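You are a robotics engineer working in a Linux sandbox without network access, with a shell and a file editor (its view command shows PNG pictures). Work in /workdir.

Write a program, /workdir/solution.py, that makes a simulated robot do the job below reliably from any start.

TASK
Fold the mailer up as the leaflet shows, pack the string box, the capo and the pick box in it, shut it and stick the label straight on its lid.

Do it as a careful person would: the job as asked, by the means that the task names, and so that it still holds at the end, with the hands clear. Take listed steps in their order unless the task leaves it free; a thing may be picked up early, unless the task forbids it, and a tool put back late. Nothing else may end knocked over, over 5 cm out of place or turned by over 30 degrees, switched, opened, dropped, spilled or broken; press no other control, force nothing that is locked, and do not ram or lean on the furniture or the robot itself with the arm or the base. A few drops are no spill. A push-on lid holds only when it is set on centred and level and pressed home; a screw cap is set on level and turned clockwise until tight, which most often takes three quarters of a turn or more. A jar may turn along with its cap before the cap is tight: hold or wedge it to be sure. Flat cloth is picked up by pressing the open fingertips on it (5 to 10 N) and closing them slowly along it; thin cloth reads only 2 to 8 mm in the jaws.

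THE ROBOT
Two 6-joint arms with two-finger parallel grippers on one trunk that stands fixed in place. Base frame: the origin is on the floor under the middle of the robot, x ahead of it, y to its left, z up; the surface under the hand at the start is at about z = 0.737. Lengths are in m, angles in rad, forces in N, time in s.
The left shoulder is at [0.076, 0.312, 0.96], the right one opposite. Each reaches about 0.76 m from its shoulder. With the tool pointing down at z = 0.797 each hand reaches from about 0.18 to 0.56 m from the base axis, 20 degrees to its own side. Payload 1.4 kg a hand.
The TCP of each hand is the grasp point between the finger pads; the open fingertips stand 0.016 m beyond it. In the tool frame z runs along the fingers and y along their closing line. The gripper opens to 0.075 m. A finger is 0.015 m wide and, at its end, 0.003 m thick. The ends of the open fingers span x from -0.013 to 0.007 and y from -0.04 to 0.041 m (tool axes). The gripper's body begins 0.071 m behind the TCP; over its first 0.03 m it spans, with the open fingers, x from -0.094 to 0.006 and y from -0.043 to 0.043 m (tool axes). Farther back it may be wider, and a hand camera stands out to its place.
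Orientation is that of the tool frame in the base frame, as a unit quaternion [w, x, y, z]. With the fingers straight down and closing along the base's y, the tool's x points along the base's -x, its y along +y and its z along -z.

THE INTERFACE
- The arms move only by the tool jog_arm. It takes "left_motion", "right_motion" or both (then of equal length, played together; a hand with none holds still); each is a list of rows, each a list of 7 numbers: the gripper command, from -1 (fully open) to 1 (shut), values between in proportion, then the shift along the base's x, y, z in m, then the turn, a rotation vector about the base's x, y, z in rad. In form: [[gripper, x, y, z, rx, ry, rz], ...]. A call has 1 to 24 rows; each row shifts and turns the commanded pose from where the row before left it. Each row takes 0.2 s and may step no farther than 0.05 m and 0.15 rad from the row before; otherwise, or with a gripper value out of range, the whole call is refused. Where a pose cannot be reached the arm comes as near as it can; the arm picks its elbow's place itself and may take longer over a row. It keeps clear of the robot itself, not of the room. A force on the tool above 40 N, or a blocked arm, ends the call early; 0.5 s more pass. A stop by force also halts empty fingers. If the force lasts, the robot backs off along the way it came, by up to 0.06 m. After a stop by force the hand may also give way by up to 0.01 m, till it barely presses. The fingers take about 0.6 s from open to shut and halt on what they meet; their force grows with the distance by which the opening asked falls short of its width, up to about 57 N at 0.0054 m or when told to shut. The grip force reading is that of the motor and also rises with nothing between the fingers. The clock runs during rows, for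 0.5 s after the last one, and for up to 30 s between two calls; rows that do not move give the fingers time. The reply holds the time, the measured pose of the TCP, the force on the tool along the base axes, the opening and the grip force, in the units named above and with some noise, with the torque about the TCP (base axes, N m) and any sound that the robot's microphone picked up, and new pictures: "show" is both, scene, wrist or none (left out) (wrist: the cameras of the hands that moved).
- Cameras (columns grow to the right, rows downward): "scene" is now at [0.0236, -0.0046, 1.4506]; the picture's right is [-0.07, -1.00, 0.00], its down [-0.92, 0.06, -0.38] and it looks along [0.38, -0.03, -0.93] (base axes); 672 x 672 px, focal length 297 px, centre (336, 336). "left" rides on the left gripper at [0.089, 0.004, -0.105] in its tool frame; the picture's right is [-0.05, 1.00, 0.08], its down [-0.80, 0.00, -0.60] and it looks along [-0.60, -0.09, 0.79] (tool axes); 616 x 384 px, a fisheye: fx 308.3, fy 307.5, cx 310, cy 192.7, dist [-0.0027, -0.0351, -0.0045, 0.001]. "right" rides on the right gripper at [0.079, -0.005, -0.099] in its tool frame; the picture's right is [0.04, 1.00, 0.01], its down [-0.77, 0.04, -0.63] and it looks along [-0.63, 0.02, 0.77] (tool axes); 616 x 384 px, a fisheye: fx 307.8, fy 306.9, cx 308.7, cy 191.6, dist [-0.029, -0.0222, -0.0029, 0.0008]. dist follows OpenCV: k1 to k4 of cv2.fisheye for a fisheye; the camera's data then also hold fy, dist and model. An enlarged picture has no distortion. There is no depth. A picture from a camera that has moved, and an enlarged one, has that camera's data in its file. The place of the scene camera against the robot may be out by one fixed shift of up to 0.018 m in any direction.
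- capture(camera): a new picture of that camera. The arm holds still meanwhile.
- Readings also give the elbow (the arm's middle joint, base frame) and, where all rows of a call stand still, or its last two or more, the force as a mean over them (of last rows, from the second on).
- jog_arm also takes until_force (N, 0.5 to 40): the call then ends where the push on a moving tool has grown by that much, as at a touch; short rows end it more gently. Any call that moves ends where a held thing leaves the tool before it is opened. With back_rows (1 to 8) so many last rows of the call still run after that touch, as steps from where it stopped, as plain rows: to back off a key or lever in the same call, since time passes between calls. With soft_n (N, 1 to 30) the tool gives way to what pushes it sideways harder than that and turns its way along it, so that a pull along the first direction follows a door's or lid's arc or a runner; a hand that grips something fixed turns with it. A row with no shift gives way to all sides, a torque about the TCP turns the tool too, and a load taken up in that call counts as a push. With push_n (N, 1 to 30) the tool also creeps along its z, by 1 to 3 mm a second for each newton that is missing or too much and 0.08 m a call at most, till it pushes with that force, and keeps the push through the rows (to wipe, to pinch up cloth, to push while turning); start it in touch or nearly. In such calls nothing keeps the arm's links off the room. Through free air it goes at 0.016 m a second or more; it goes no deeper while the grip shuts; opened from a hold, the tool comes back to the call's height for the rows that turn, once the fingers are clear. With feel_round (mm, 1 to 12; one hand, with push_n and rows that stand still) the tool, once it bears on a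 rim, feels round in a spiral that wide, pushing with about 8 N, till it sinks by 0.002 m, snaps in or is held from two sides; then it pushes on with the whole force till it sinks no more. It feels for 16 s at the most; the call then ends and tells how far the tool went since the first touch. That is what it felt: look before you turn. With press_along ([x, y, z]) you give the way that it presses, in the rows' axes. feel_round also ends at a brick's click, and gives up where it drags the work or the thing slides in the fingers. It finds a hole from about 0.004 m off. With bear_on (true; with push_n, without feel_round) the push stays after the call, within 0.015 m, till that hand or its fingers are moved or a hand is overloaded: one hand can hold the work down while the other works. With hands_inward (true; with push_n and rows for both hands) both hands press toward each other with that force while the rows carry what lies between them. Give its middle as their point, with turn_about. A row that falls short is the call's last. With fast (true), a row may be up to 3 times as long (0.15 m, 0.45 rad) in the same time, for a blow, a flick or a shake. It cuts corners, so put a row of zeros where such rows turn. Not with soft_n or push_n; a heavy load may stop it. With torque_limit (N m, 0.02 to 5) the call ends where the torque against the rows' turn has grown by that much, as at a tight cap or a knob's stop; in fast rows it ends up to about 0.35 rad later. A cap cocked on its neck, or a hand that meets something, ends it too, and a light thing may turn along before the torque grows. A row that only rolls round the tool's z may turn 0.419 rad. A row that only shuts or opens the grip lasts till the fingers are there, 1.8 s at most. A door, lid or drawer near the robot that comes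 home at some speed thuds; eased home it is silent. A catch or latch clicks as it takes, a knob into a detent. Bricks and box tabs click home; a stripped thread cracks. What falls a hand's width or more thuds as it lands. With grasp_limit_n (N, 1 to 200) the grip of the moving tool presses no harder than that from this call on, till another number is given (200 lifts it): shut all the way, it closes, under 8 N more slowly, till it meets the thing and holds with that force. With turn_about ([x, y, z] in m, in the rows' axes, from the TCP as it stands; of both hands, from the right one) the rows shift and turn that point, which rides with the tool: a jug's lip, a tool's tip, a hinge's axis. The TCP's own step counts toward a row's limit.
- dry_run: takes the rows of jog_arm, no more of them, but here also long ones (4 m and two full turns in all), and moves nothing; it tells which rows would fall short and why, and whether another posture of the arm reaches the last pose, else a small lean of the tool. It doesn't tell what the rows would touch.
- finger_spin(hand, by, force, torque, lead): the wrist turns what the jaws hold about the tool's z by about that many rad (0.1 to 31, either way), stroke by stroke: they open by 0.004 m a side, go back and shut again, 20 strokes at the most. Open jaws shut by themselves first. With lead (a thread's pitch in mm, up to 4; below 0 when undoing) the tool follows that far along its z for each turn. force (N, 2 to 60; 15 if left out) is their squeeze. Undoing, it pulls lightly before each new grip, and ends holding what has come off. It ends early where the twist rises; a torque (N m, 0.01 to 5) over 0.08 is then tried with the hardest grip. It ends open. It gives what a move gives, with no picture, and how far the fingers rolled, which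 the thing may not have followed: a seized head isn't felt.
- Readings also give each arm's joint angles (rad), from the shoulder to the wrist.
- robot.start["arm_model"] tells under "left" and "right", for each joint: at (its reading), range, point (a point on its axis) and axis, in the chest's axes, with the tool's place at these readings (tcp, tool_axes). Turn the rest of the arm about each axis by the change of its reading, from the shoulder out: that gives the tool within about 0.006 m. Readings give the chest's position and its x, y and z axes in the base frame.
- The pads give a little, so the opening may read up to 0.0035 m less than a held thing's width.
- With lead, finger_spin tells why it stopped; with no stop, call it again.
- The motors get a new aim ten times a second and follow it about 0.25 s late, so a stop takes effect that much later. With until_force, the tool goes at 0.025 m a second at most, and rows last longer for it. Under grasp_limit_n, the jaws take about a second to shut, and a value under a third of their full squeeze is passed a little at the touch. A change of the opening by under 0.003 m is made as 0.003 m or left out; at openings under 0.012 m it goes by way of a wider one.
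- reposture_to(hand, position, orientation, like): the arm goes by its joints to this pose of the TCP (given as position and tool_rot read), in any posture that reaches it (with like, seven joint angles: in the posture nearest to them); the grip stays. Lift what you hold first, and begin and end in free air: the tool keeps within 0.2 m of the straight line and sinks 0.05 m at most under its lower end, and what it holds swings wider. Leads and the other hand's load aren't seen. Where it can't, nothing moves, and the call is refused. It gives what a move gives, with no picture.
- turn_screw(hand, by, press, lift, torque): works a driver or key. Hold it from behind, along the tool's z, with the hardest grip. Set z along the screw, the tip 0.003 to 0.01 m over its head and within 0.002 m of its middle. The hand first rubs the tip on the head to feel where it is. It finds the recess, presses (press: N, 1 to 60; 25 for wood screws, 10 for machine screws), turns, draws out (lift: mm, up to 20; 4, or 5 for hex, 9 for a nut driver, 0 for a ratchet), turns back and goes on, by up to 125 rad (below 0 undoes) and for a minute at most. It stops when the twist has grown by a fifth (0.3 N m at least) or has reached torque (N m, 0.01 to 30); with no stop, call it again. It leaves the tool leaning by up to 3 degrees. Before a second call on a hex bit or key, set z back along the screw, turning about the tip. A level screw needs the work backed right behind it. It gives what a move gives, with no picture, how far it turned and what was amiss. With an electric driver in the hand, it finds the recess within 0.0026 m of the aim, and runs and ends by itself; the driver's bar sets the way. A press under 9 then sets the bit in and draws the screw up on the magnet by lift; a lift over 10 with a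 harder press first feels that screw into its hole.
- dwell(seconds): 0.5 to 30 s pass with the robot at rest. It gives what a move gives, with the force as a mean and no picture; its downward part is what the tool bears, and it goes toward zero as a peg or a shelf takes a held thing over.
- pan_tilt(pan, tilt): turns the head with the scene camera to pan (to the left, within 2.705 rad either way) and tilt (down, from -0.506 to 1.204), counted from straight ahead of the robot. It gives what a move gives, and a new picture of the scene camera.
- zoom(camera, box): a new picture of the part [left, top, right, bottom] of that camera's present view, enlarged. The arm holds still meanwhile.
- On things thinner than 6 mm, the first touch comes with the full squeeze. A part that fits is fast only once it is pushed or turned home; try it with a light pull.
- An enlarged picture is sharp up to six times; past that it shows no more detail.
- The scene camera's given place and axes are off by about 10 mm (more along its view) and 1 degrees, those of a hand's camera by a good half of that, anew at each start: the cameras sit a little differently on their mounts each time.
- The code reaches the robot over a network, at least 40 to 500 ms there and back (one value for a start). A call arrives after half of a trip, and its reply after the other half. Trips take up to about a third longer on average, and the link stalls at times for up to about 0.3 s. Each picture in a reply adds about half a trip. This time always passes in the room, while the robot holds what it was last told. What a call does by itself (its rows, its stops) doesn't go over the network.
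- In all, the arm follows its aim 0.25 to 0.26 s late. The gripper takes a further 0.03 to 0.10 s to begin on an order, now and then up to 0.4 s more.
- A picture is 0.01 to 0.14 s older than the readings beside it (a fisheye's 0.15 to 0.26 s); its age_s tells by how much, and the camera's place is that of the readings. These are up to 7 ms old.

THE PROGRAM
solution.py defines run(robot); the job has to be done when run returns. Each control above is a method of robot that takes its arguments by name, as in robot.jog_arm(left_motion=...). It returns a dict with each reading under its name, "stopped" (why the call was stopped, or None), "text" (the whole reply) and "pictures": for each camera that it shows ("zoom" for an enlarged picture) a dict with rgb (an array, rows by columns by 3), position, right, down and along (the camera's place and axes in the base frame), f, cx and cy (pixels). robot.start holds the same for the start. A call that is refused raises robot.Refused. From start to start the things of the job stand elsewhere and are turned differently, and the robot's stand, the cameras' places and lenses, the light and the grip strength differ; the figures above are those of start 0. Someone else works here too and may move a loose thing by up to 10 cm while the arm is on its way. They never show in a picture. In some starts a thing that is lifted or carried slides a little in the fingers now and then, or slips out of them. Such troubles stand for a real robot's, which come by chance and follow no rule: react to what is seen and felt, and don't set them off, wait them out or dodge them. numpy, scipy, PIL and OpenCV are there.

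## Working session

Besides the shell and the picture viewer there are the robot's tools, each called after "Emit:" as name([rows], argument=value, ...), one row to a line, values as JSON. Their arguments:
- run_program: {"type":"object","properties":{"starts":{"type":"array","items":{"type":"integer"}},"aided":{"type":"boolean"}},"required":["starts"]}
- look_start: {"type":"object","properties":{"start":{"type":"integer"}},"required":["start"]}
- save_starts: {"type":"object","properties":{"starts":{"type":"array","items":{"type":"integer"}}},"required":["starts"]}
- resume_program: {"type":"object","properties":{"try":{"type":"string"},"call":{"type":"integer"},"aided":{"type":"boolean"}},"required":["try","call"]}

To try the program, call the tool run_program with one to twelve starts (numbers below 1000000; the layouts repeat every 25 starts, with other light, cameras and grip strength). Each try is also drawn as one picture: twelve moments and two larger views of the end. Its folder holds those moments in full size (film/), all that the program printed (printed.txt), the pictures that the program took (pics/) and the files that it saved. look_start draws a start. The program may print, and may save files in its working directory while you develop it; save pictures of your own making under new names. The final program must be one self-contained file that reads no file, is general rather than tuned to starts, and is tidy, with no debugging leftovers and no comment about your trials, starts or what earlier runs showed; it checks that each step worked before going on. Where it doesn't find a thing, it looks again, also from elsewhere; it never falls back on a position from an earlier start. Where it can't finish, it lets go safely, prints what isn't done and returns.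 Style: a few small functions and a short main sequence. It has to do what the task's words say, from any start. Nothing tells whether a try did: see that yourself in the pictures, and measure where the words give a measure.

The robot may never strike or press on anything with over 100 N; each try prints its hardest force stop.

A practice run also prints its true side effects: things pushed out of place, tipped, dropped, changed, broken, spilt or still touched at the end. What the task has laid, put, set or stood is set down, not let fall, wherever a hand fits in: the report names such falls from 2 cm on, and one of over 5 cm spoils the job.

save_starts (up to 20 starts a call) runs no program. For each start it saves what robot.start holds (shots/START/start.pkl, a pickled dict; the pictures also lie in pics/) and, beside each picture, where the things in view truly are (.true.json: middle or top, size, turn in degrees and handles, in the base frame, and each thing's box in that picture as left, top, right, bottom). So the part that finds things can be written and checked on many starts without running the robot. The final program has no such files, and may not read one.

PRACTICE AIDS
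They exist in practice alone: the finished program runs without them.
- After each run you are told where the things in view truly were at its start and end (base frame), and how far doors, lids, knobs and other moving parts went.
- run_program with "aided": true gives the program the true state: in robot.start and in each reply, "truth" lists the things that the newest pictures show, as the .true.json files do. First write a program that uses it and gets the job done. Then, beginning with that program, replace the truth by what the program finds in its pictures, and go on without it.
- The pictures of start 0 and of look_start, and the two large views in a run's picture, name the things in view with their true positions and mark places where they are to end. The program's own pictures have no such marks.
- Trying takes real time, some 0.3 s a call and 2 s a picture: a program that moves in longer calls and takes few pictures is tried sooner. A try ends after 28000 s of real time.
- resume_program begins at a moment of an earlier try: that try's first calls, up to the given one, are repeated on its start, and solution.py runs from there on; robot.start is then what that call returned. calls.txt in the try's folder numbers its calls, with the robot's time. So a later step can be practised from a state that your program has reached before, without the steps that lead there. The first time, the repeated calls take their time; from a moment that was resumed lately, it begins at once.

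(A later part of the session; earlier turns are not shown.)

```bash
cd /workdir; (for n in 4 17; do OMP_NUM_THREADS=1 OPENBLAS_NUM_THREADS=1 SOL=/tmp/ml/sol.py timeout 560 python3 dev/mock.py $n > /tmp/ml/$n.txt 2>&1 & done; wait); for n in 4 17; do echo == $n; grep -n "packing" /tmp/ml/$n.txt | head -1; tail -32 /tmp/ml/$n.txt | cut -c1-150; done
```

```text
== 4
58:362 - packing 0 t=652
378   pick capo l off 0 gap 69 [-233   -7   12] t36@-167 c@178
393 - packing 2 t=705
393   plan 3 0s l[-54   8  92] t36@-80 c@-95
393   pick pick box l off 0 gap 64 [-262   69   12] t35@-102 c@-102
407 - squaring the mailer up 0 t=727
407   MOVE to (0.390 -0.080 -90) crowd [0. 0. 0. 0. 0.]
407   best 4 l[-144    5   72] t30@-164 c@-18 | r[144   5  72] t30@-44 c@-161
416 - folding the lid's right wing 0 t=744
416   plan 9 0s r[148  64 176] t40@1 c@-1 | l[-118  109   19] t44@171 c@-94
430 - folding the lid's left wing 0 t=775
430   here inf -> goal (0.33 -0.06 -98) dislike 4
430   MOVE to (0.330 -0.060 -98) crowd [0.  0.  0.1 0.7 1.7]
430   best 4 l[-144    5   72] t30@-150 c@176 | r[144   5  72] t30@-30 c@-147
439   plan 6 3s l[-148   64  176] t40@179 c@-179 | r[128 109  19] t52@9 c@-85
453 - folding the lid's tuck flap 0 t=824
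453   plan 9 1s r[  0  66 251] t30@2 c@-1 | l[-118  109   19] t44@171 c@-94
467 - shutting the lid 0 t=854
467   plan 13 1s r[-40  98 261] t26@-19 c@4 | l[-118  109   19] t44@171 c@-94
501 - sticking the label on 0 t=896
501   best 20 r[383  10 103] t51@-143 c@-33
501   here inf -> goal (0.41 -0.10 -74) dislike 6
501   MOVE to (0.410 -0.100 -74) crowd [1.7 0.2 0.  0.  0. ]
501   best 4 l[-144    5   72] t30@-142 c@-108 | r[144   5  72] t30@-22 c@-168
510   plan 122 7s r[ 17 -11 179] t57@-129 c@-26 | l[17 25 75] t43@134 c@-46
510    why r 0 cost 68.9 d0.0 slack 554@9/4 table 46@7/23 robot -1@9/25 card -4@7/23 | [ 17 -24  82] t57@-129 c@-26
510    why l 0 cost 22.9 d0.0 slack 24@0/2 table 50@1/16 card -3@1/11 | [17 25 54] t43@134 c@-46
517   best 124 r[ 17 -11 179] t57@-129 c@-26 | l[17 25 75] t43@134 c@-46
517    why r 0 cost 68.9 d0.0 slack 554@9/4 table 46@7/23 robot -1@9/25 card -4@7/23 | [ 17 -24  82] t57@-129 c@-26
517    why l 0 cost 24.4 d1.5 slack 24@0/2 table 50@1/16 card -3@1/11 | [17 25 54] t43@134 c@-46
532   best 0 r[  0  38 115] t0@-180 c@-136
541 END ok t=999 real 198 cpu 197 MB 289
mock calls 541 t 999.3999999999994
== 17
92:489 - packing 0 t=907
435   plan 44 17s r[195  -8  25] t10@-53 c@-91 | l[-95 -50  73] t26@-90 c@-90
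435    why r 0 cost 43.1 d0.0 slack 595@25/2 table 8@2/3 card 6@14/23 | [225  -8  41] t36@-64 c@-101
435    why l 0 cost 0.5 d0.0 slack 964@0/2 table 29@4/3 card 12@4/13 | [-95 -24  19] t26@-90 c@-90
464 - folding the right side wall 1 t=871
464   plan 9 0s r[131 -32  69] t28@-81 c@-93 | l[-95 -50  73] t26@-90 c@-90
489 - packing 0 t=907
489   plan 3 0s l[52  8 92] t36@-100 c@-85
489   pick string box l off 0 gap 68 [-218 -116   12] t35@-166 c@-166
503 - packing 1 t=930
503   plan 0 0s l[-2  8 90] t35@-90 c@-90
503   pick capo l off 0 gap 64 [-244  -31   12] t35@-163 c@-163
517 - packing 2 t=952
517   plan 3 0s l[-54   8  92] t36@-80 c@-95
517   pick pick box l off 0 gap 64 [-279   55   12] t35@-29 c@-29
531 - squaring the mailer up 0 t=973
531   MOVE to (0.390 -0.000 -82) crowd [0. 0. 0. 0. 0.]
531   best 2 r[ 95 -36  73] t26@-90 c@-90
540 - folding the lid's right wing 0 t=989
540   plan 8 0s r[148  64 176] t40@1 c@-1 | l[-118  109   19] t44@171 c@-94
554 - folding the lid's left wing 0 t=1020
554   plan 9 1s l[-148   64  176] t40@179 c@-179 | r[93 99 69] t52@1 c@-89
568 - folding the lid's tuck flap 0 t=1050
568   plan 9 1s l[  0  66 251] t30@178 c@-179 | r[93 99 69] t52@1 c@-89
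582 - shutting the lid 0 t=1080
582   plan 9 1s l[ 40  98 261] t35@-167 c@174 | r[93 99 69] t52@1 c@-89
617 - sticking the label on 0 t=1122
617   best 2 r[305 -41 104] t50@-99 c@-9
617   plan 13 1s r[ 17   5 192] t34@-90 c@-0 | l[17 25 75] t55@142 c@-110
624   best 19 r[ 17   5 192] t34@-90 c@-0 | l[17 25 75] t55@142 c@-110
637   best 0 l[  0  38 115] t0@-180 c@142
648 END ok t=1211 real 305 cpu 304 MB 324
mock calls 648 t 1211.3999999999999
```

Emit:
run_program(starts=[126,127,129,130,133,136,140,141,142,144,147,149], aided=true)

```text
start 126: the program ran to its end; ended at 1946 s after 991 calls; force stops 0; side effects: none; picture: runs/130_start126/film.png
truly, at the start (base frame, m): mailer middle [0.498, 0.035, 0.74], turned 36.0 degrees; string box middle [0.445, 0.419, 0.753], turned -82.0 degrees; mailer inside top [0.496, 0.038, 0.741], turned 36.0 degrees; capo middle [0.532, 0.436, 0.754], turned -79.0 degrees; pick box middle [0.627, 0.438, 0.753], turned -5.0 degrees; label middle [0.649, -0.198, 0.813], turned -86.0 degrees; empty can middle [0.35, -0.655, 0.956], turned -169.0 degrees; empty can middle [0.266, -0.671, 0.956], turned -169.0 degrees; black player clock key middle [0.192, 0.771, 0.787], slid to -0.0 (shut 0.0, open 0.003); clock reset key middle [0.135, 0.774, 0.784], slid to -0.0 (shut 0.0, open 0.003); white player clock key middle [0.078, 0.776, 0.787], slid to -0.0 (shut 0.0, open 0.003); chess clock middle [0.135, 0.774, 0.752], turned 177.0 degrees; mailer left inner wall middle [0.346, -0.075, 0.74], turned to -0.0 degrees (shut 90.0, open 0.0); mailer left front ear middle [0.45, -0.108, 0.74], turned to -0.0 degrees (shut 90.0, open 0.0); mailer left wall top middle [0.371, -0.057, 0.74], turned to 0.0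 degrees (shut 90.0, open 0.0); mailer tuck flap middle [0.346, 0.246, 0.74], turned to 0.0 degrees (shut 90.0, open 0.0)
truly, at the end (base frame, m): mailer middle [0.453, 0.078, 0.74], turned -75.0 degrees; label middle [0.461, 0.058, 0.795], turned -76.0 degrees; empty can middle [0.35, -0.655, 0.956], turned -169.0 degrees; empty can middle [0.266, -0.671, 0.956], turned -169.0 degrees; chess clock middle [0.135, 0.774, 0.752], turned 177.0 degrees; spares tray middle [0.533, 0.437, 0.744], turned -79.0 degrees; mailer left wall top middle [0.429, 0.17, 0.795], turned to 86.4 degrees (shut 90.0, open 0.0); mailer left front ear middle [0.395, 0.162, 0.767], turned to 89.5 degrees (shut 90.0, open 0.0); mailer right front ear middle [0.443, -0.023, 0.767], turned to 89.5 degrees (shut 90.0, open 0.0); mailer left outer wall middle [0.428, 0.174, 0.768], turned to 89.5 degrees (shut 90.0, open 0.0); mailer left inner wall middle [0.43, 0.167, 0.768], turned to 93.7 degrees (shut 90.0, open 0.0); mailer left lid wing middle [0.43, 0.163, 0.773], turned to 87.9 degrees (shut 90.0, open 0.0); mailer right wall top middle [0.477, -0.014, 0.795], turned to 84.6 degrees (shut 90.0, open 0.0); mailer right outer wall middle [0.478, -0.017, 0.768], turned to 89.5 degrees (shut 90.0, open 0.0)
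truly, parts that move: black player clock key slides from 0 (shut) to 3 (open) mm: -0 at the start, -0 to -0 on the way, -0 at the end; clock reset key slides from 0 (shut) to 3 (open) mm: -0 at the start, -0 to -0 on the way, -0 at the end; white player clock key slides from 0 (shut) to 3 (open) mm: -0 at the start, -0 to -0 on the way, -0 at the end; mailer left inner wall turns from 90 (shut) to 0 (open) degrees: -0 at the start, -5.7 to 123.4 on the way, 93.7 at the end; mailer left front ear turns from 90 (shut) to 0 (open) degrees: -0 at the start, -34.4 to 167.8 on the way, 89.5 at the end; mailer left wall top turns from 90 (shut) to 0 (open) degrees: 0 at the start, 0 to 157.4 on the way, 86.4 at the end; mailer tuck flap turns from 90 (shut) to 0 (open) degrees: 0 at the start, -11.2 to 150.9 on the way, 90.2 at the end; mailer lid turns from 90 (shut) to 0 (open) degrees: -0 at the start, -0.9 to 91 on the way, 90.9 at the end

start 127: the program ran to its end; ended at 1729 s after 785 calls; force stops 0; side effects: none; picture: runs/130_start127/film.png
truly, at the start (base frame, m): mailer middle [0.359, 0.099, 0.748], turned -66.0 degrees; string box middle [0.312, 0.398, 0.762], turned -82.0 degrees; mailer inside top [0.363, 0.101, 0.749], turned -66.0 degrees; capo middle [0.39, 0.413, 0.762], turned -79.0 degrees; pick box middle [0.471, 0.404, 0.762], turned 101.0 degrees; label middle [0.503, -0.22, 0.821], turned -81.0 degrees; mailer front wall middle [0.278, 0.063, 0.748], turned to 0.0 degrees (shut 90.0, open 0.0); mailer right front ear middle [0.329, -0.048, 0.748], turned to -0.0 degrees (shut 90.0, open 0.0); mailer left inner wall middle [0.282, 0.27, 0.748], turned to 0.0 degrees (shut 90.0, open 0.0); spares tray middle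 [0.39, 0.413, 0.752], turned -79.0 degrees; mailer left wall top middle [0.294, 0.242, 0.748], turned to 0.0 degrees (shut 90.0, open 0.0); mailer right outer wall middle [0.411, -0.016, 0.748], turned to 0.0 degrees (shut 90.0, open 0.0); mailer left outer wall middle [0.307, 0.214, 0.748], turned to 0.0 degrees (shut 90.0, open 0.0); mailer left back ear middle [0.389, 0.247, 0.748], turned to 0.0 degrees (shut 90.0, open 0.0); mailer right wall top middle [0.424, -0.044, 0.748], turned to 0.0 degrees (shut 90.0, open 0.0); mailer left front ear middle [0.229, 0.174, 0.748], turned to -0.0 degrees (shut 90.0, open 0.0)
truly, at the end (base frame, m): mailer middle [0.41, 0.059, 0.748], turned -75.0 degrees; pick box middle [0.397, 0.121, 0.76], turned -164.0 degrees; label middle [0.416, 0.042, 0.802], turned -75.0 degrees; spares tray middle [0.39, 0.413, 0.752], turned -79.0 degrees; empty can middle [0.21, -0.656, 0.96], turned -169.0 degrees; label feeder middle [0.541, -0.214, 0.784], turned -81.0 degrees; mailer right front ear middle [0.402, -0.042, 0.775], turned to 89.5 degrees (shut 90.0, open 0.0); mailer right wall top middle [0.435, -0.033, 0.803], turned to 86.6 degrees (shut 90.0, open 0.0); mailer left wall top middle [0.385, 0.151, 0.803], turned to 92.5 degrees (shut 90.0, open 0.0); mailer right outer wall middle [0.436, -0.036, 0.776], turned to 89.5 degrees (shut 90.0, open 0.0); mailer left front ear middle [0.352, 0.142, 0.775], turned to 89.5 degrees (shut 90.0, open 0.0); mailer left outer wall middle [0.384, 0.154, 0.776], turned to 89.5 degrees (shut 90.0, open 0.0); mailer right inner wall middle [0.434, -0.029, 0.776], turned to 92.6 degrees (shut 90.0, open 0.0); mailer right lid wing middle [0.433, -0.025, 0.78], turned to 88.9 degrees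 (shut 90.0, open 0.0); mailer left inner wall middle [0.386, 0.147, 0.776], turned to 86.7 degrees (shut 90.0, open 0.0); mailer left lid wing middle [0.387, 0.143, 0.78], turned to 88.9 degrees (shut 90.0, open 0.0)
truly, parts that move: mailer front wall turns from 90 (shut) to 0 (open) degrees: 0 at the start, 0 to 158.7 on the way, 89.2 at the end; mailer right front ear turns from 90 (shut) to 0 (open) degrees: -0 at the start, -71.3 to 153 on the way, 89.5 at the end; mailer left inner wall turns from 90 (shut) to 0 (open) degrees: 0 at the start, -1.6 to 108.9 on the way, 86.7 at the end; mailer left wall top turns from 90 (shut) to 0 (open) degrees: 0 at the start, 0 to 155.5 on the way, 92.5 at the end; mailer right outer wall turns from 90 (shut) to 0 (open) degrees: 0 at the start, 0 to 90.5 on the way, 89.5 at the end; mailer left outer wall turns from 90 (shut) to 0 (open) degrees: 0 at the start, -1.4 to 90.5 on the way, 89.5 at the end; mailer left back ear turns from 90 (shut) to 0 (open) degrees: 0 at the start, -52.1 to 167 on the way, 89.6 at the end; mailer right wall top turns from 90 (shut) to 0 (open) degrees: 0 at the start, -0.2 to 157.2 on the way, 86.6 at the end

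start 129: the program ran to its end; ended at 1670 s after 822 calls; force stops 0; side effects: none; picture: runs/130_start129/film.png
truly, at the start (base frame, m): mailer middle [0.393, -0.197, 0.746], turned -73.0 degrees; string box middle [0.425, 0.146, 0.759], turned -107.0 degrees; mailer inside top [0.397, -0.196, 0.748], turned -73.0 degrees; capo middle [0.508, 0.126, 0.76], turned -103.0 degrees; pick box middle [0.589, 0.133, 0.76], turned -28.0 degrees; label middle [0.329, -0.477, 0.82], turned -108.0 degrees; mailer front wall middle [0.308, -0.223, 0.746], turned to 0.0 degrees (shut 90.0, open 0.0); clock reset key middle [0.234, 0.614, 0.788], slid to -0.0 (shut 0.0, open 0.003); black player clock key middle [0.287, 0.629, 0.79], slid to -0.0 (shut 0.0, open 0.003); white player clock key middle [0.182, 0.6, 0.79], slid to -0.0 (shut 0.0, open 0.003); mailer right front ear middle [0.345, -0.339, 0.746], turned to -0.0 degrees (shut 90.0, open 0.0); chess clock middle [0.234, 0.614, 0.757], turned -165.0 degrees; mailer right outer wall middle [0.43, -0.317, 0.746], turned to 0.0 degrees (shut 90.0, open 0.0); mailer left front ear middle [0.273, -0.105, 0.746], turned to -0.0 degrees (shut 90.0, open 0.0); mailer right wall top middle [0.439, -0.347, 0.746], turned to 0.0 degrees (shut 90.0, open 0.0); mailer left outer wall middle [0.356, -0.076, 0.746], turned to 0.0 degrees (shut 90.0, open 0.0)
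truly, at the end (base frame, m): mailer middle [0.41, -0.081, 0.746], turned -75.0 degrees; string box middle [0.429, -0.132, 0.757], turned 15.0 degrees; mailer inside top [0.414, -0.08, 0.748], turned -75.0 degrees; capo middle [0.416, -0.079, 0.758], turned 15.0 degrees; pick box middle [0.386, -0.03, 0.758], turned 16.0 degrees; label middle [0.415, -0.095, 0.801], turned -74.0 degrees; white player clock key middle [0.182, 0.6, 0.79], slid to -0.0 (shut 0.0, open 0.003); clock reset key middle [0.234, 0.614, 0.788], slid to -0.0 (shut 0.0, open 0.003); black player clock key middle [0.287, 0.629, 0.79], slid to -0.0 (shut 0.0, open 0.003); label feeder middle [0.365, -0.489, 0.782], turned -108.0 degrees; chess clock middle [0.234, 0.614, 0.757], turned -165.0 degrees; mailer right front ear middle [0.402, -0.181, 0.773], turned to 89.6 degrees (shut 90.0, open 0.0); empty can middle [-0.123, -0.745, 0.961], turned 165.0 degrees; mailer right wall top middle [0.435, -0.172, 0.802], turned to 84.0 degrees (shut 90.0, open 0.0); mailer right outer wall middle [0.436, -0.176, 0.774], turned to 89.5 degrees (shut 90.0, open 0.0); mailer right inner wall middle [0.434, -0.169, 0.775], turned to 95.2 degrees (shut 90.0, open 0.0)
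truly, parts that move: mailer front wall turns from 90 (shut) to 0 (open) degrees: 0 at the start, 0 to 159.1 on the way, 89.2 at the end; clock reset key slides from 0 (shut) to 3 (open) mm: -0 at the start, -0 to -0 on the way, -0 at the end; black player clock key slides from 0 (shut) to 3 (open) mm: -0 at the start, -0 to -0 on the way, -0 at the end; white player clock key slides from 0 (shut) to 3 (open) mm: -0 at the start, -0 to -0 on the way, -0 at the end; mailer right front ear turns from 90 (shut) to 0 (open) degrees: -0 at the start, -72.7 to 169.6 on the way, 89.6 at the end; mailer right outer wall turns from 90 (shut) to 0 (open) degrees: 0 at the start, 0 to 90.5 on the way, 89.5 at the end; mailer left front ear turns from 90 (shut) to 0 (open) degrees: -0 at the start, -72.7 to 165.7 on the way, 89.5 at the end; mailer right wall top turns from 90 (shut) to 0 (open) degrees: 0 at the start, -0.2 to 157.2 on the way, 84 at the end

start 130: the program ran to its end; ended at 580 s after 198 calls; force stops 0; side effects: none; picture: runs/130_start130/film.png
truly, at the start (base frame, m): mailer middle [0.456, 0.017, 0.733], turned 159.0 degrees; string box middle [0.433, 0.306, 0.747], turned -88.0 degrees; mailer inside top [0.455, 0.013, 0.734], turned 159.0 degrees; capo middle [0.512, 0.313, 0.748], turned -85.0 degrees; pick box middle [0.586, 0.32, 0.747], turned -82.0 degrees; label middle [0.576, -0.315, 0.806], turned -87.0 degrees; mailer right back ear middle [0.311, -0.022, 0.733], turned to 0.0 degrees (shut 90.0, open 0.0); mailer right lid wing middle [0.293, -0.112, 0.733], turned to 0.0 degrees (shut 90.0, open 0.0); mailer right wall top middle [0.31, 0.073, 0.733], turned to 0.0 degrees (shut 90.0, open 0.0); mailer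 right outer wall middle [0.339, 0.062, 0.733], turned to -0.0 degrees (shut 90.0, open 0.0); mailer right inner wall middle [0.281, 0.083, 0.733], turned to 0.0 degrees (shut 90.0, open 0.0); black player clock key middle [0.184, 0.649, 0.776], slid to -0.0 (shut 0.0, open 0.003); mailer lid middle [0.394, -0.148, 0.733], turned to -0.0 degrees (shut 90.0, open 0.0); mailer back wall middle [0.425, -0.067, 0.733], turned to -0.0 degrees (shut 90.0, open 0.0); clock reset key middle [0.131, 0.642, 0.773], slid to -0.0 (shut 0.0, open 0.003); white player clock key middle [0.078, 0.634, 0.776], slid to -0.0 (shut 0.0, open 0.003)
truly, at the end (base frame, m): mailer middle [0.467, 0.019, 0.733], turned -138.0 degrees; string box middle [0.433, 0.306, 0.747], turned -88.0 degrees; mailer inside top [0.47, 0.016, 0.734], turned -138.0 degrees; capo middle [0.512, 0.313, 0.748], turned -85.0 degrees; pick box middle [0.586, 0.32, 0.747], turned -82.0 degrees; label middle [0.576, -0.315, 0.806], turned -87.0 degrees; black player clock key middle [0.184, 0.649, 0.776], slid to -0.0 (shut 0.0, open 0.003); chess clock middle [0.131, 0.642, 0.743], turned -172.0 degrees; empty can middle [0.233, -0.731, 0.948], turned -175.0 degrees; empty can middle [0.148, -0.738, 0.948], turned -175.0 degrees; mailer right inner wall middle [0.329, -0.107, 0.733], turned to -0.0 degrees (shut 90.0, open 0.0); spares tray middle [0.512, 0.313, 0.737], turned -85.0 degrees; mailer right back ear middle [0.436, -0.128, 0.733], turned to 0.2 degrees (shut 90.0, open 0.0); mailer right lid wing middle [0.508, -0.185, 0.733], turned to 0.1 degrees (shut 90.0, open 0.0); mailer right wall top middle [0.351, -0.087, 0.733], turned to 0.1 degrees (shut 90.0, open 0.0); label feeder middle [0.614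, -0.313, 0.769], turned -87.0 degrees
truly, parts that move: mailer right back ear turns from 90 (shut) to 0 (open) degrees: 0 at the start, 0 to 0.2 on the way, 0.2 at the end; mailer right lid wing turns from 90 (shut) to 0 (open) degrees: 0 at the start, 0 to 0.1 on the way, 0.1 at the end; mailer right wall top turns from 90 (shut) to 0 (open) degrees: 0 at the start, 0 to 0.1 on the way, 0.1 at the end; mailer right outer wall turns from 90 (shut) to 0 (open) degrees: -0 at the start, -0 to -0 on the way, -0 at the end; mailer right inner wall turns from 90 (shut) to 0 (open) degrees: 0 at the start, 0 to 0 on the way, -0 at the end; black player clock key slides from 0 (shut) to 3 (open) mm: -0 at the start, -0 to -0 on the way, -0 at the end; mailer lid turns from 90 (shut) to 0 (open) degrees: -0 at the start, -0 to -0 on the way, 0 at the end; mailer back wall turns from 90 (shut) to 0 (open) degrees: -0 at the start, -0 to 0.1 on the way, 0 at the end

start 133: the program ran to its end; ended at 1814 s after 919 calls; force stops 0; side effects: none; picture: runs/130_start133/film.png
truly, at the start (base frame, m): mailer middle [0.353, -0.006, 0.744], turned -115.0 degrees; string box middle [0.327, 0.289, 0.757], turned -85.0 degrees; mailer inside top [0.356, -0.008, 0.745], turned -115.0 degrees; capo middle [0.411, 0.302, 0.759], turned -81.0 degrees; pick box middle [0.491, 0.314, 0.757], turned 102.0 degrees; label middle [0.492, -0.297, 0.817], turned -86.0 degrees; mailer right front ear middle [0.221, -0.079, 0.744], turned to -0.0 degrees (shut 90.0, open 0.0); mailer right outer wall middle [0.299, -0.12, 0.744], turned to 0.0 degrees (shut 90.0, open 0.0); spares tray middle [0.411, 0.302, 0.748], turned -81.0 degrees; mailer right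 wall top middle [0.286, -0.148, 0.744], turned to 0.0 degrees (shut 90.0, open 0.0); mailer front wall middle [0.272, 0.032, 0.744], turned to 0.0 degrees (shut 90.0, open 0.0); mailer left inner wall middle [0.433, 0.163, 0.744], turned to 0.0 degrees (shut 90.0, open 0.0); mailer left front ear middle [0.326, 0.142, 0.744], turned to -0.0 degrees (shut 90.0, open 0.0); mailer right inner wall middle [0.273, -0.175, 0.744], turned to 0.0 degrees (shut 90.0, open 0.0); mailer left wall top middle [0.42, 0.136, 0.744], turned to 0.0 degrees (shut 90.0, open 0.0); mailer left outer wall middle [0.407, 0.108, 0.744], turned to 0.0 degrees (shut 90.0, open 0.0)
truly, at the end (base frame, m): mailer middle [0.39, 0.0, 0.744], turned -73.0 degrees; mailer inside top [0.394, 0.001, 0.745], turned -73.0 degrees; label middle [0.4, -0.016, 0.798], turned -73.0 degrees; empty can middle [0.16, -0.717, 0.96], turned -173.0 degrees; empty can middle [0.076, -0.728, 0.96], turned -173.0 degrees; spares tray middle [0.411, 0.302, 0.748], turned -81.0 degrees; label feeder middle [0.53, -0.294, 0.78], turned -86.0 degrees; mailer right front ear middle [0.385, -0.101, 0.77], turned to 89.6 degrees (shut 90.0, open 0.0); mailer right wall top middle [0.418, -0.091, 0.799], turned to 82.3 degrees (shut 90.0, open 0.0); mailer right outer wall middle [0.419, -0.095, 0.771], turned to 89.5 degrees (shut 90.0, open 0.0); mailer right inner wall middle [0.417, -0.088, 0.773], turned to 96.8 degrees (shut 90.0, open 0.0); mailer right lid wing middle [0.415, -0.084, 0.776], turned to 88.9 degrees (shut 90.0, open 0.0)
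truly, parts that move: mailer right front ear turns from 90 (shut) to 0 (open) degrees: -0 at the start, -31.1 to 170.2 on the way, 89.6 at the end; mailer right outer wall turns from 90 (shut) to 0 (open) degrees: 0 at the start, 0 to 90.5 on the way, 89.5 at the end; mailer right wall top turns from 90 (shut) to 0 (open) degrees: 0 at the start, -0.3 to 156.6 on the way, 82.3 at the end; mailer front wall turns from 90 (shut) to 0 (open) degrees: 0 at the start, 0 to 147.5 on the way, 89.3 at the end; mailer left inner wall turns from 90 (shut) to 0 (open) degrees: 0 at the start, -2.3 to 112.3 on the way, 87.3 at the end; mailer left front ear turns from 90 (shut) to 0 (open) degrees: -0 at the start, -32 to 155.7 on the way, 89.5 at the end; mailer right inner wall turns from 90 (shut) to 0 (open) degrees: 0 at the start, -1.9 to 107.1 on the way, 96.8 at the end; mailer left wall top turns from 90 (shut) to 0 (open) degrees: 0 at the start, 0 to 153.8 on the way, 92.9 at the end

start 136: the program ran to its end; ended at 1031 s after 536 calls; force stops 1, the hardest at 40 N; side effects: none; picture: runs/130_start136/film.png
truly, at the start (base frame, m): mailer middle [0.376, -0.082, 0.739], turned -84.0 degrees; string box middle [0.448, 0.267, 0.752], turned -105.0 degrees; mailer inside top [0.38, -0.082, 0.74], turned -84.0 degrees; capo middle [0.529, 0.25, 0.753], turned -102.0 degrees; pick box middle [0.616, 0.244, 0.752], turned 71.0 degrees; label middle [0.391, -0.411, 0.812], turned -102.0 degrees; mailer front wall middle [0.288, -0.091, 0.739], turned to 0.0 degrees (shut 90.0, open 0.0); mailer right front ear middle [0.301, -0.212, 0.739], turned to -0.0 degrees (shut 90.0, open 0.0); mailer right outer wall middle [0.389, -0.207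, 0.739], turned to 0.0 degrees (shut 90.0, open 0.0); mailer right wall top middle [0.392, -0.238, 0.739], turned to 0.0 degrees (shut 90.0, open 0.0); mailer right inner wall middle [0.395, -0.268, 0.739], turned to 0.0 degrees (shut 90.0, open 0.0); black player clock key middle [0.286, 0.661, 0.779], slid to -0.0 (shut 0.0, open 0.003); mailer left front ear middle [0.276, 0.031, 0.739], turned to -0.0 degrees (shut 90.0, open 0.0); mailer back wall middle [0.465, -0.073, 0.739], turned to -0.0 degrees (shut 90.0, open 0.0); mailer right back ear middle [0.476, -0.195, 0.739], turned to 0.0 degrees (shut 90.0, open 0.0); mailer left outer wall middle [0.363, 0.043, 0.739], turned to 0.0 degrees (shut 90.0, open 0.0)
truly, at the end (base frame, m): mailer middle [0.414, -0.068, 0.739], turned -99.0 degrees; string box middle [0.393, 0.162, 0.754], turned -146.0 degrees; mailer inside top [0.418, -0.068, 0.74], turned -99.0 degrees; capo middle [0.529, 0.25, 0.753], turned -102.0 degrees; pick box middle [0.616, 0.244, 0.752], turned 71.0 degrees; label middle [0.391, -0.411, 0.812], turned -102.0 degrees; label feeder middle [0.428, -0.419, 0.775], turned -102.0 degrees; mailer right lid wing middle [0.461, -0.183, 0.855], turned to 0.0 degrees (shut 90.0, open 0.0); mailer right wall top middle [0.4, -0.162, 0.794], turned to 82.0 degrees (shut 90.0, open 0.0); mailer right outer wall middle [0.399, -0.165, 0.766], turned to 89.5 degrees (shut 90.0, open 0.0); mailer right inner wall middle [0.4, -0.158, 0.768], turned to 97.1 degrees (shut 90.0, open 0.0); black player clock key middle [0.286, 0.661, 0.779], slid to -0.0 (shut 0.0, open 0.003); mailer tuck flap middle [0.478, -0.078, 0.937], turned to -0.0 degrees (shut 90.0, open 0.0); spares tray middle [0.529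, 0.25, 0.742], turned -102.0 degrees; mailer lid middle [0.477, -0.077, 0.854], turned to -0.1 degrees (shut 90.0, open 0.0); mailer front wall middle [0.352, -0.059, 0.766], turned to 89.0 degrees (shut 90.0, open 0.0)
truly, parts that move: mailer front wall turns from 90 (shut) to 0 (open) degrees: 0 at the start, 0 to 149.1 on the way, 89 at the end; mailer right front ear turns from 90 (shut) to 0 (open) degrees: -0 at the start, -37.7 to 170 on the way, 89.5 at the end; mailer right outer wall turns from 90 (shut) to 0 (open) degrees: 0 at the start, 0 to 90.5 on the way, 89.5 at the end; mailer right wall top turns from 90 (shut) to 0 (open) degrees: 0 at the start, -0.3 to 157 on the way, 82 at the end; mailer right inner wall turns from 90 (shut) to 0 (open) degrees: 0 at the start, -5.5 to 108.3 on the way, 97.1 at the end; black player clock key slides from 0 (shut) to 3 (open) mm: -0 at the start, -0 to -0 on the way, -0 at the end; mailer left front ear turns from 90 (shut) to 0 (open) degrees: -0 at the start, -38.3 to 169.4 on the way, 89.5 at the end; mailer back wall turns from 90 (shut) to 0 (open) degrees: -0 at the start, -0 to 148.4 on the way, 89 at the end

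start 140: the program ran to its end; ended at 1555 s after 715 calls; force stops 0; side effects: none; picture: runs/130_start140/film.png
truly, at the start (base frame, m): mailer middle [0.476, 0.047, 0.749], turned -52.0 degrees; string box middle [0.39, 0.36, 0.762], turned -89.0 degrees; mailer inside top [0.479, 0.05, 0.75], turned -52.0 degrees; capo middle [0.474, 0.367, 0.764], turned -85.0 degrees; pick box middle [0.549, 0.385, 0.763], turned -111.0 degrees; label middle [0.551, -0.286, 0.822], turned -83.0 degrees; mailer left inner wall middle [0.36, 0.194, 0.749], turned to 0.0 degrees (shut 90.0, open 0.0); mailer left wall top middle [0.379, 0.17, 0.749], turned to 0.0 degrees (shut 90.0, open 0.0); mailer left outer wall middle [0.398, 0.146, 0.749], turned to 0.0 degrees (shut 90.0, open 0.0); mailer left back ear middle [0.469, 0.197, 0.749], turned to 0.0 degrees (shut 90.0, open 0.0); mailer left front ear middle [0.332, 0.088, 0.749], turned to -0.0 degrees (shut 90.0, open 0.0); mailer front wall middle [0.407, -0.008, 0.749], turned to 0.0 degrees (shut 90.0, open 0.0); spares tray middle [0.474, 0.367, 0.753], turned -85.0 degrees; mailer left lid wing middle [0.549, 0.242, 0.749], turned to 0.0 degrees (shut 90.0, open 0.0); mailer right front ear middle [0.484, -0.103, 0.749], turned to -0.0 degrees (shut 90.0, open 0.0); mailer back wall middle [0.546, 0.103, 0.749], turned to -0.0 degrees (shut 90.0, open 0.0)
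truly, at the end (base frame, m): mailer middle [0.433, -0.001, 0.749], turned -75.0 degrees; mailer inside top [0.437, 0.0, 0.75], turned -75.0 degrees; pick box middle [0.423, 0.056, 0.761], turned -165.0 degrees; label middle [0.444, -0.013, 0.804], turned -74.0 degrees; white player clock key middle [0.066, 0.645, 0.794], slid to -0.0 (shut 0.0, open 0.003); chess clock middle [0.117, 0.668, 0.76], turned -156.0 degrees; empty can middle [0.246, -0.718, 0.961], turned -171.0 degrees; empty can middle [0.162, -0.732, 0.961], turned -171.0 degrees; spares tray middle [0.474, 0.367, 0.753], turned -85.0 degrees; label feeder middle [0.589, -0.281, 0.785], turned -83.0 degrees; mailer right front ear middle [0.424, -0.102, 0.776], turned to 89.7 degrees (shut 90.0, open 0.0); mailer right wall top middle [0.458, -0.093, 0.805], turned to 82.3 degrees (shut 90.0, open 0.0); mailer right outer wall middle [0.459, -0.096, 0.777], turned to 89.5 degrees (shut 90.0, open 0.0); mailer right inner wall middle [0.457, -0.089, 0.778], turned to 96.8 degrees (shut 90.0, open 0.0); mailer right lid wing middle [0.455, -0.086, 0.781], turned to 88.9 degrees (shut 90.0, open 0.0)
truly, parts that move: mailer left inner wall turns from 90 (shut) to 0 (open) degrees: 0 at the start, -5.4 to 109.4 on the way, 91.3 at the end; mailer left wall top turns from 90 (shut) to 0 (open) degrees: 0 at the start, 0 to 157.1 on the way, 88 at the end; mailer left outer wall turns from 90 (shut) to 0 (open) degrees: 0 at the start, -2.4 to 90.5 on the way, 89.5 at the end; mailer left back ear turns from 90 (shut) to 0 (open) degrees: 0 at the start, -28.2 to 166.4 on the way, 89.5 at the end; mailer left front ear turns from 90 (shut) to 0 (open) degrees: -0 at the start, -69.7 to 171 on the way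, 89.8 at the end; mailer front wall turns from 90 (shut) to 0 (open) degrees: 0 at the start, 0 to 158.2 on the way, 89.4 at the end; mailer left lid wing turns from 90 (shut) to 0 (open) degrees: 0 at the start, 0 to 145.8 on the way, 88.9 at the end; mailer right front ear turns from 90 (shut) to 0 (open) degrees: -0 at the start, -69.7 to 167.9 on the way, 89.7 at the end

start 141: the program ran to its end; ended at 1525 s after 813 calls; force stops 0; side effects: none; picture: runs/130_start141/film.png
truly, at the start (base frame, m): mailer middle [0.458, -0.009, 0.751], turned -65.0 degrees; string box middle [0.412, 0.392, 0.766], turned -88.0 degrees; mailer inside top [0.461, -0.007, 0.753], turned -65.0 degrees; capo middle [0.495, 0.399, 0.766], turned -85.0 degrees; pick box middle [0.56, 0.431, 0.765], turned -104.0 degrees; label middle [0.554, -0.277, 0.825], turned -81.0 degrees; empty can middle [0.221, -0.644, 0.967], turned -173.0 degrees; black player clock key middle [0.187, 0.74, 0.793], slid to -0.0 (shut 0.0, open 0.003); clock reset key middle [0.136, 0.75, 0.79], slid to -0.0 (shut 0.0, open 0.003); chess clock middle [0.136, 0.75, 0.761], turned 168.0 degrees; white player clock key middle [0.085, 0.761, 0.793], slid to -0.0 (shut 0.0, open 0.003); mailer right front ear middle [0.429, -0.156, 0.751], turned to -0.0 degrees (shut 90.0, open 0.0); label feeder middle [0.591, -0.271, 0.787], turned -81.0 degrees; spares tray middle [0.495, 0.399, 0.755], turned -85.0 degrees; mailer right inner wall middle [0.536, -0.179, 0.751], turned to 0.0 degrees (shut 90.0, open 0.0); mailer right wall top middle [0.523, -0.151, 0.751], turned to 0.0 degrees (shut 90.0, open 0.0)
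truly, at the end (base frame, m): mailer middle [0.427, -0.001, 0.751], turned -75.0 degrees; mailer inside top [0.431, 0.0, 0.753], turned -75.0 degrees; pick box middle [0.419, 0.056, 0.763], turned -165.0 degrees; label middle [0.437, -0.016, 0.806], turned -74.0 degrees; empty can middle [0.221, -0.644, 0.967], turned -173.0 degrees; empty can middle [0.136, -0.654, 0.967], turned -173.0 degrees; chess clock middle [0.136, 0.75, 0.761], turned 168.0 degrees; spares tray middle [0.495, 0.399, 0.755], turned -85.0 degrees; mailer right front ear middle [0.419, -0.102, 0.778], turned to 89.5 degrees (shut 90.0, open 0.0); label feeder middle [0.592, -0.271, 0.787], turned -81.0 degrees; mailer right wall top middle [0.452, -0.093, 0.807], turned to 81.2 degrees (shut 90.0, open 0.0); mailer right outer wall middle [0.453, -0.096, 0.779], turned to 89.6 degrees (shut 90.0, open 0.0); mailer right inner wall middle [0.451, -0.089, 0.78], turned to 98.0 degrees (shut 90.0, open 0.0); mailer right lid wing middle [0.45, -0.085, 0.784], turned to 88.9 degrees (shut 90.0, open 0.0)
truly, parts that move: black player clock key slides from 0 (shut) to 3 (open) mm: -0 at the start, -0 to -0 on the way, -0 at the end; clock reset key slides from 0 (shut) to 3 (open) mm: -0 at the start, -0 to -0 on the way, -0 at the end; white player clock key slides from 0 (shut) to 3 (open) mm: -0 at the start, -0 to -0 on the way, -0 at the end; mailer right front ear turns from 90 (shut) to 0 (open) degrees: -0 at the start, -28.8 to 164.9 on the way, 89.5 at the end; mailer right inner wall turns from 90 (shut) to 0 (open) degrees: 0 at the start, -2.3 to 105.8 on the way, 98 at the end; mailer right wall top turns from 90 (shut) to 0 (open) degrees: 0 at the start, -0.3 to 156.6 on the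 way, 81.2 at the end; mailer left inner wall turns from 90 (shut) to 0 (open) degrees: 0 at the start, -1.6 to 108.8 on the way, 90.6 at the end; mailer left wall top turns from 90 (shut) to 0 (open) degrees: 0 at the start, 0 to 156.2 on the way, 88.6 at the end

start 142: the program ran to its end; ended at 2010 s after 933 calls; force stops 1, the hardest at 40 N; side effects: none; picture: runs/130_start142/film.png
truly, at the start (base frame, m): mailer middle [0.357, -0.066, 0.733], turned -92.0 degrees; string box middle [0.365, 0.272, 0.746], turned -84.0 degrees; mailer inside top [0.361, -0.066, 0.735], turned -92.0 degrees; capo middle [0.453, 0.286, 0.748], turned -81.0 degrees; pick box middle [0.543, 0.309, 0.746], turned -127.0 degrees; label middle [0.452, -0.309, 0.807], turned -91.0 degrees; mailer front wall middle [0.269, -0.063, 0.733], turned to 0.0 degrees (shut 90.0, open 0.0); mailer right front ear middle [0.266, -0.185, 0.733], turned to -0.0 degrees (shut 90.0, open 0.0); mailer left front ear middle [0.273, 0.059, 0.733], turned to -0.0 degrees (shut 90.0, open 0.0); mailer right outer wall middle [0.354, -0.192, 0.733], turned to 0.0 degrees (shut 90.0, open 0.0); mailer left outer wall middle [0.361, 0.06, 0.733], turned to 0.0 degrees (shut 90.0, open 0.0); mailer right wall top middle [0.353, -0.223, 0.733], turned to 0.0 degrees (shut 90.0, open 0.0); mailer back wall middle [0.446, -0.068, 0.733], turned to -0.0 degrees (shut 90.0, open 0.0); mailer left wall top middle [0.362, 0.091, 0.733], turned to 0.0 degrees (shut 90.0, open 0.0); mailer right inner wall middle [0.352, -0.253, 0.733], turned to 0.0 degrees (shut 90.0, open 0.0); mailer right back ear middle [0.441, -0.19, 0.733], turned to 0.0 degrees (shut 90.0, open 0.0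)
truly, at the end (base frame, m): mailer middle [0.428, -0.004, 0.733], turned -82.0 degrees; mailer inside top [0.432, -0.004, 0.735], turned -82.0 degrees; label middle [0.434, -0.02, 0.788], turned -82.0 degrees; empty can middle [0.088, -0.676, 0.95], turned -179.0 degrees; label feeder middle [0.49, -0.31, 0.769], turned -91.0 degrees; empty can middle [0.003, -0.677, 0.95], turned -179.0 degrees; chess clock middle [0.134, 0.779, 0.746], turned -165.0 degrees; spares tray middle [0.453, 0.286, 0.737], turned -81.0 degrees; mailer right front ear middle [0.407, -0.103, 0.76], turned to 89.7 degrees (shut 90.0, open 0.0); mailer right wall top middle [0.441, -0.099, 0.789], turned to 80.8 degrees (shut 90.0, open 0.0); mailer right outer wall middle [0.442, -0.102, 0.761], turned to 89.6 degrees (shut 90.0, open 0.0); mailer right inner wall middle [0.441, -0.095, 0.762], turned to 98.3 degrees (shut 90.0, open 0.0); mailer right lid wing middle [0.44, -0.091, 0.766], turned to 88.9 degrees (shut 90.0, open 0.0)
truly, parts that move: mailer front wall turns from 90 (shut) to 0 (open) degrees: 0 at the start, 0 to 158.8 on the way, 89.3 at the end; mailer right front ear turns from 90 (shut) to 0 (open) degrees: -0 at the start, -71.5 to 166.6 on the way, 89.7 at the end; mailer left front ear turns from 90 (shut) to 0 (open) degrees: -0 at the start, -71.5 to 164.6 on the way, 89.5 at the end; mailer right outer wall turns from 90 (shut) to 0 (open) degrees: 0 at the start, 0 to 90.6 on the way, 89.6 at the end; mailer left outer wall turns from 90 (shut) to 0 (open) degrees: 0 at the start, -2.8 to 91.1 on the way, 89.5 at the end; mailer right wall top turns from 90 (shut) to 0 (open) degrees: 0 at the start, -0.1 to 153 on the way, 80.8 at the end; mailer back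 wall turns from 90 (shut) to 0 (open) degrees: -0 at the start, -0 to 154.6 on the way, 91.1 at the end; mailer left wall top turns from 90 (shut) to 0 (open) degrees: 0 at the start, 0 to 143.7 on the way, 88.2 at the end

start 144: the program ran to its end; ended at 1723 s after 917 calls; force stops 0; side effects: none; picture: runs/130_start144/film.png
truly, at the start (base frame, m): mailer middle [0.423, 0.12, 0.751], turned -76.0 degrees; string box middle [0.355, 0.494, 0.765], turned -85.0 degrees; mailer inside top [0.427, 0.121, 0.753], turned -76.0 degrees; capo middle [0.437, 0.506, 0.765], turned -81.0 degrees; pick box middle [0.504, 0.537, 0.764], turned -59.0 degrees; label middle [0.516, -0.172, 0.825], turned -78.0 degrees; empty can middle [0.21, -0.562, 0.971], turned -171.0 degrees; mailer left inner wall middle [0.378, 0.302, 0.751], turned to 0.0 degrees (shut 90.0, open 0.0); mailer left wall top middle [0.386, 0.272, 0.751], turned to 0.0 degrees (shut 90.0, open 0.0); spares tray middle [0.437, 0.506, 0.755], turned -81.0 degrees; mailer left front ear middle [0.309, 0.218, 0.751], turned to -0.0 degrees (shut 90.0, open 0.0); mailer left outer wall middle [0.393, 0.242, 0.751], turned to 0.0 degrees (shut 90.0, open 0.0); mailer left back ear middle [0.479, 0.259, 0.751], turned to 0.0 degrees (shut 90.0, open 0.0); label feeder middle [0.553, -0.164, 0.787], turned -78.0 degrees; mailer right inner wall middle [0.467, -0.062, 0.751], turned to 0.0 degrees (shut 90.0, open 0.0); mailer right front ear middle [0.367, -0.02, 0.751], turned to -0.0 degrees (shut 90.0, open 0.0)
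truly, at the end (base frame, m): mailer middle [0.395, -0.181, 0.751], turned -90.0 degrees; mailer inside top [0.399, -0.181, 0.753], turned -90.0 degrees; label middle [0.396, -0.197, 0.806], turned -89.0 degrees; mailer right wall top middle [0.395, -0.277, 0.807], turned to 82.9 degrees (shut 90.0, open 0.0); mailer right front ear middle [0.361, -0.277, 0.778], turned to 89.5 degrees (shut 90.0, open 0.0); mailer right lid wing middle [0.395, -0.269, 0.784], turned to 88.9 degrees (shut 90.0, open 0.0); mailer right outer wall middle [0.395, -0.28, 0.779], turned to 89.5 degrees (shut 90.0, open 0.0); empty can middle [0.21, -0.562, 0.971], turned -171.0 degrees; mailer right inner wall middle [0.395, -0.273, 0.78], turned to 96.3 degrees (shut 90.0, open 0.0); mailer front wall middle [0.333, -0.182, 0.778], turned to 89.3 degrees (shut 90.0, open 0.0); mailer tuck flap middle [0.336, -0.182, 0.777], turned to 88.4 degrees (shut 90.0, open 0.0); mailer lid middle [0.395, -0.181, 0.804], turned to 91.1 degrees (shut 90.0, open 0.0); mailer back wall middle [0.455, -0.181, 0.779], turned to 91.1 degrees (shut 90.0, open 0.0); spares tray middle [0.437, 0.506, 0.755], turned -81.0 degrees; mailer left wall top middle [0.394, -0.086, 0.806], turned to 93.6 degrees (shut 90.0, open 0.0); mailer left front ear middle [0.359, -0.087, 0.778], turned to 89.6 degrees (shut 90.0, open 0.0)
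truly, parts that move: mailer left inner wall turns from 90 (shut) to 0 (open) degrees: 0 at the start, -5.3 to 110.4 on the way, 86.5 at the end; mailer left wall top turns from 90 (shut) to 0 (open) degrees: 0 at the start, 0 to 157.2 on the way, 93.6 at the end; mailer left front ear turns from 90 (shut) to 0 (open) degrees: -0 at the start, -71.1 to 170 on the way, 89.6 at the end; mailer left outer wall turns from 90 (shut) to 0 (open) degrees: 0 at the start, -2.8 to 90.5 on the way, 89.6 at the end; mailer left back ear turns from 90 (shut) to 0 (open) degrees: 0 at the start, -34.4 to 167.2 on the way, 89.6 at the end; mailer right inner wall turns from 90 (shut) to 0 (open) degrees: 0 at the start, -0.1 to 106.5 on the way, 96.3 at the end; mailer right front ear turns from 90 (shut) to 0 (open) degrees: -0 at the start, -71.1 to 167.3 on the way, 89.5 at the end; mailer front wall turns from 90 (shut) to 0 (open) degrees: 0 at the start, 0 to 158.7 on the way, 89.3 at the end

start 147: the program ran to its end; ended at 1934 s after 865 calls; force stops 1, the hardest at 40 N; side effects: none; picture: runs/130_start147/film.png
truly, at the start (base frame, m): mailer middle [0.359, 0.205, 0.744], turned -62.0 degrees; string box middle [0.552, 0.567, 0.757], turned -140.0 degrees; mailer inside top [0.362, 0.207, 0.745], turned -62.0 degrees; capo middle [0.531, 0.651, 0.759], turned -78.0 degrees; pick box middle [0.506, 0.736, 0.757], turned 38.0 degrees; label middle [0.559, -0.072, 0.817], turned -78.0 degrees; mailer right front ear middle [0.339, 0.056, 0.744], turned to -0.0 degrees (shut 90.0, open 0.0); mailer front wall middle [0.281, 0.163, 0.744], turned to 0.0 degrees (shut 90.0, open 0.0); mailer right outer wall middle [0.418, 0.094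, 0.744], turned to 0.0 degrees (shut 90.0, open 0.0); mailer right wall top middle [0.433, 0.067, 0.744], turned to 0.0 degrees (shut 90.0, open 0.0); mailer right inner wall middle [0.447, 0.04, 0.744], turned to 0.0 degrees (shut 90.0, open 0.0); mailer left front ear middle [0.224, 0.271, 0.744], turned to -0.0 degrees (shut 90.0, open 0.0); mailer left inner wall middle [0.27, 0.37, 0.744], turned to 0.0 degrees (shut 90.0, open 0.0); mailer right back ear middle [0.494, 0.139, 0.744], turned to 0.0 degrees (shut 90.0, open 0.0); mailer left wall top middle [0.285, 0.343, 0.744], turned to 0.0 degrees (shut 90.0, open 0.0); mailer back wall middle [0.437, 0.247, 0.744], turned to -0.0 degrees (shut 90.0, open 0.0)
truly, at the end (base frame, m): mailer middle [0.429, -0.059, 0.744], turned -92.0 degrees; string box middle [0.435, -0.112, 0.755], turned 180.0 degrees; mailer inside top [0.433, -0.06, 0.745], turned -92.0 degrees; capo middle [0.44, -0.06, 0.757], turned 180.0 degrees; pick box middle [0.437, -0.004, 0.755], turned -2.0 degrees; label middle [0.432, -0.076, 0.799], turned -91.0 degrees; empty can middle [0.285, -0.524, 0.961], turned -165.0 degrees; empty can middle [0.203, -0.546, 0.961], turned -165.0 degrees; mailer right wall top middle [0.426, -0.155, 0.8], turned to 81.4 degrees (shut 90.0, open 0.0); mailer right front ear middle [0.392, -0.154, 0.771], turned to 89.6 degrees (shut 90.0, open 0.0); mailer right outer wall middle [0.426, -0.158, 0.772], turned to 89.6 degrees (shut 90.0, open 0.0); mailer right inner wall middle [0.426, -0.151, 0.773], turned to 97.7 degrees (shut 90.0, open 0.0); mailer right lid wing middle [0.426, -0.147, 0.776], turned to 88.9 degrees (shut 90.0, open 0.0); mailer front wall middle [0.367, -0.058, 0.771],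 turned to 89.4 degrees (shut 90.0, open 0.0); mailer tuck flap middle [0.37, -0.058, 0.77], turned to 88.3 degrees (shut 90.0, open 0.0); mailer lid middle [0.429, -0.06, 0.797], turned to 91.3 degrees (shut 90.0, open 0.0)
truly, parts that move: mailer right front ear turns from 90 (shut) to 0 (open) degrees: -0 at the start, -17.3 to 167.2 on the way, 89.6 at the end; mailer front wall turns from 90 (shut) to 0 (open) degrees: 0 at the start, 0 to 142.3 on the way, 89.4 at the end; mailer right outer wall turns from 90 (shut) to 0 (open) degrees: 0 at the start, 0 to 90.5 on the way, 89.6 at the end; mailer right wall top turns from 90 (shut) to 0 (open) degrees: 0 at the start, -0.3 to 154.5 on the way, 81.4 at the end; mailer right inner wall turns from 90 (shut) to 0 (open) degrees: 0 at the start, -1 to 104.7 on the way, 97.7 at the end; mailer left front ear turns from 90 (shut) to 0 (open) degrees: -0 at the start, -12.8 to 167.9 on the way, 89.9 at the end; mailer left inner wall turns from 90 (shut) to 0 (open) degrees: 0 at the start, -3.6 to 107.1 on the way, 90.5 at the end; mailer right back ear turns from 90 (shut) to 0 (open) degrees: 0 at the start, -70.1 to 169.5 on the way, 89.6 at the end

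start 149: the program ran to its end; ended at 1707 s after 755 calls; force stops 1, the hardest at 40 N; side effects: none; picture: runs/130_start149/film.png
truly, at the start (base frame, m): mailer middle [0.423, 0.059, 0.742], turned -178.0 degrees; string box middle [0.37, 0.367, 0.757], turned -98.0 degrees; mailer inside top [0.423, 0.055, 0.744], turned -178.0 degrees; capo middle [0.458, 0.36, 0.758], turned -95.0 degrees; pick box middle [0.548, 0.366, 0.756], turned 167.0 degrees; label middle [0.429, -0.332, 0.816], turned -93.0 degrees; label feeder middle [0.467, -0.334, 0.778], turned -93.0 degrees; mailer right front ear middle [0.297, 0.141, 0.742], turned to -0.0 degrees (shut 90.0, open 0.0); mailer front wall middle [0.419, 0.147, 0.742], turned to 0.0 degrees (shut 90.0, open 0.0); mailer tuck flap middle [0.434, -0.201, 0.742], turned to -0.0 degrees (shut 90.0, open 0.0); mailer right outer wall middle [0.297, 0.054, 0.742], turned to 0.0 degrees (shut 90.0, open 0.0); spares tray middle [0.458, 0.36, 0.747], turned -95.0 degrees; mailer right wall top middle [0.266, 0.052, 0.742], turned to 0.0 degrees (shut 90.0, open 0.0); mailer right inner wall middle [0.236, 0.051, 0.742], turned to 0.0 degrees (shut 90.0, open 0.0); mailer right lid wing middle [0.323, -0.124, 0.742], turned to 0.0 degrees (shut 90.0, open 0.0); mailer left front ear middle [0.542, 0.152, 0.742], turned to -0.0 degrees (shut 90.0, open 0.0)
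truly, at the end (base frame, m): mailer middle [0.452, 0.0, 0.742], turned -82.0 degrees; mailer inside top [0.456, 0.001, 0.744], turned -82.0 degrees; pick box middle [0.452, 0.056, 0.754], turned -174.0 degrees; label middle [0.459, -0.017, 0.797], turned -81.0 degrees; label feeder middle [0.467, -0.334, 0.778], turned -93.0 degrees; white player clock key middle [0.072, 0.703, 0.79], slid to -0.0 (shut 0.0, open 0.003); empty can middle [0.052, -0.674, 0.959], turned 179.0 degrees; chess clock middle [0.13, 0.701, 0.755], turned 177.0 degrees; spares tray middle [0.458, 0.36, 0.747], turned -95.0 degrees; empty can middle [-0.033, -0.673, 0.959], turned 179.0 degrees; mailer right front ear middle [0.432, -0.099, 0.769], turned to 89.5 degrees (shut 90.0, open 0.0); mailer right wall top middle [0.466, -0.094, 0.798], turned to 81.3 degrees (shut 90.0, open 0.0); mailer right outer wall middle [0.467, -0.097, 0.77], turned to 89.6 degrees (shut 90.0, open 0.0); mailer right inner wall middle [0.466, -0.09, 0.771], turned to 97.9 degrees (shut 90.0, open 0.0); mailer right lid wing middle [0.465, -0.086, 0.775], turned to 88.9 degrees (shut 90.0, open 0.0)
truly, parts that move: mailer right front ear turns from 90 (shut) to 0 (open) degrees: -0 at the start, -54.5 to 167.3 on the way, 89.5 at the end; mailer front wall turns from 90 (shut) to 0 (open) degrees: 0 at the start, 0 to 153.9 on the way, 89.3 at the end; mailer tuck flap turns from 90 (shut) to 0 (open) degrees: -0 at the start, -9.1 to 142.1 on the way, 88.4 at the end; mailer right outer wall turns from 90 (shut) to 0 (open) degrees: 0 at the start, 0 to 90.6 on the way, 89.6 at the end; mailer right wall top turns from 90 (shut) to 0 (open) degrees: 0 at the start, -0.3 to 155.2 on the way, 81.3 at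 the end; mailer right inner wall turns from 90 (shut) to 0 (open) degrees: 0 at the start, -1.7 to 107.4 on the way, 97.9 at the end; mailer right lid wing turns from 90 (shut) to 0 (open) degrees: 0 at the start, 0 to 145.2 on the way, 88.9 at the end; mailer left front ear turns from 90 (shut) to 0 (open) degrees: -0 at the start, -54.5 to 167.2 on the way, 89.5 at the end
```

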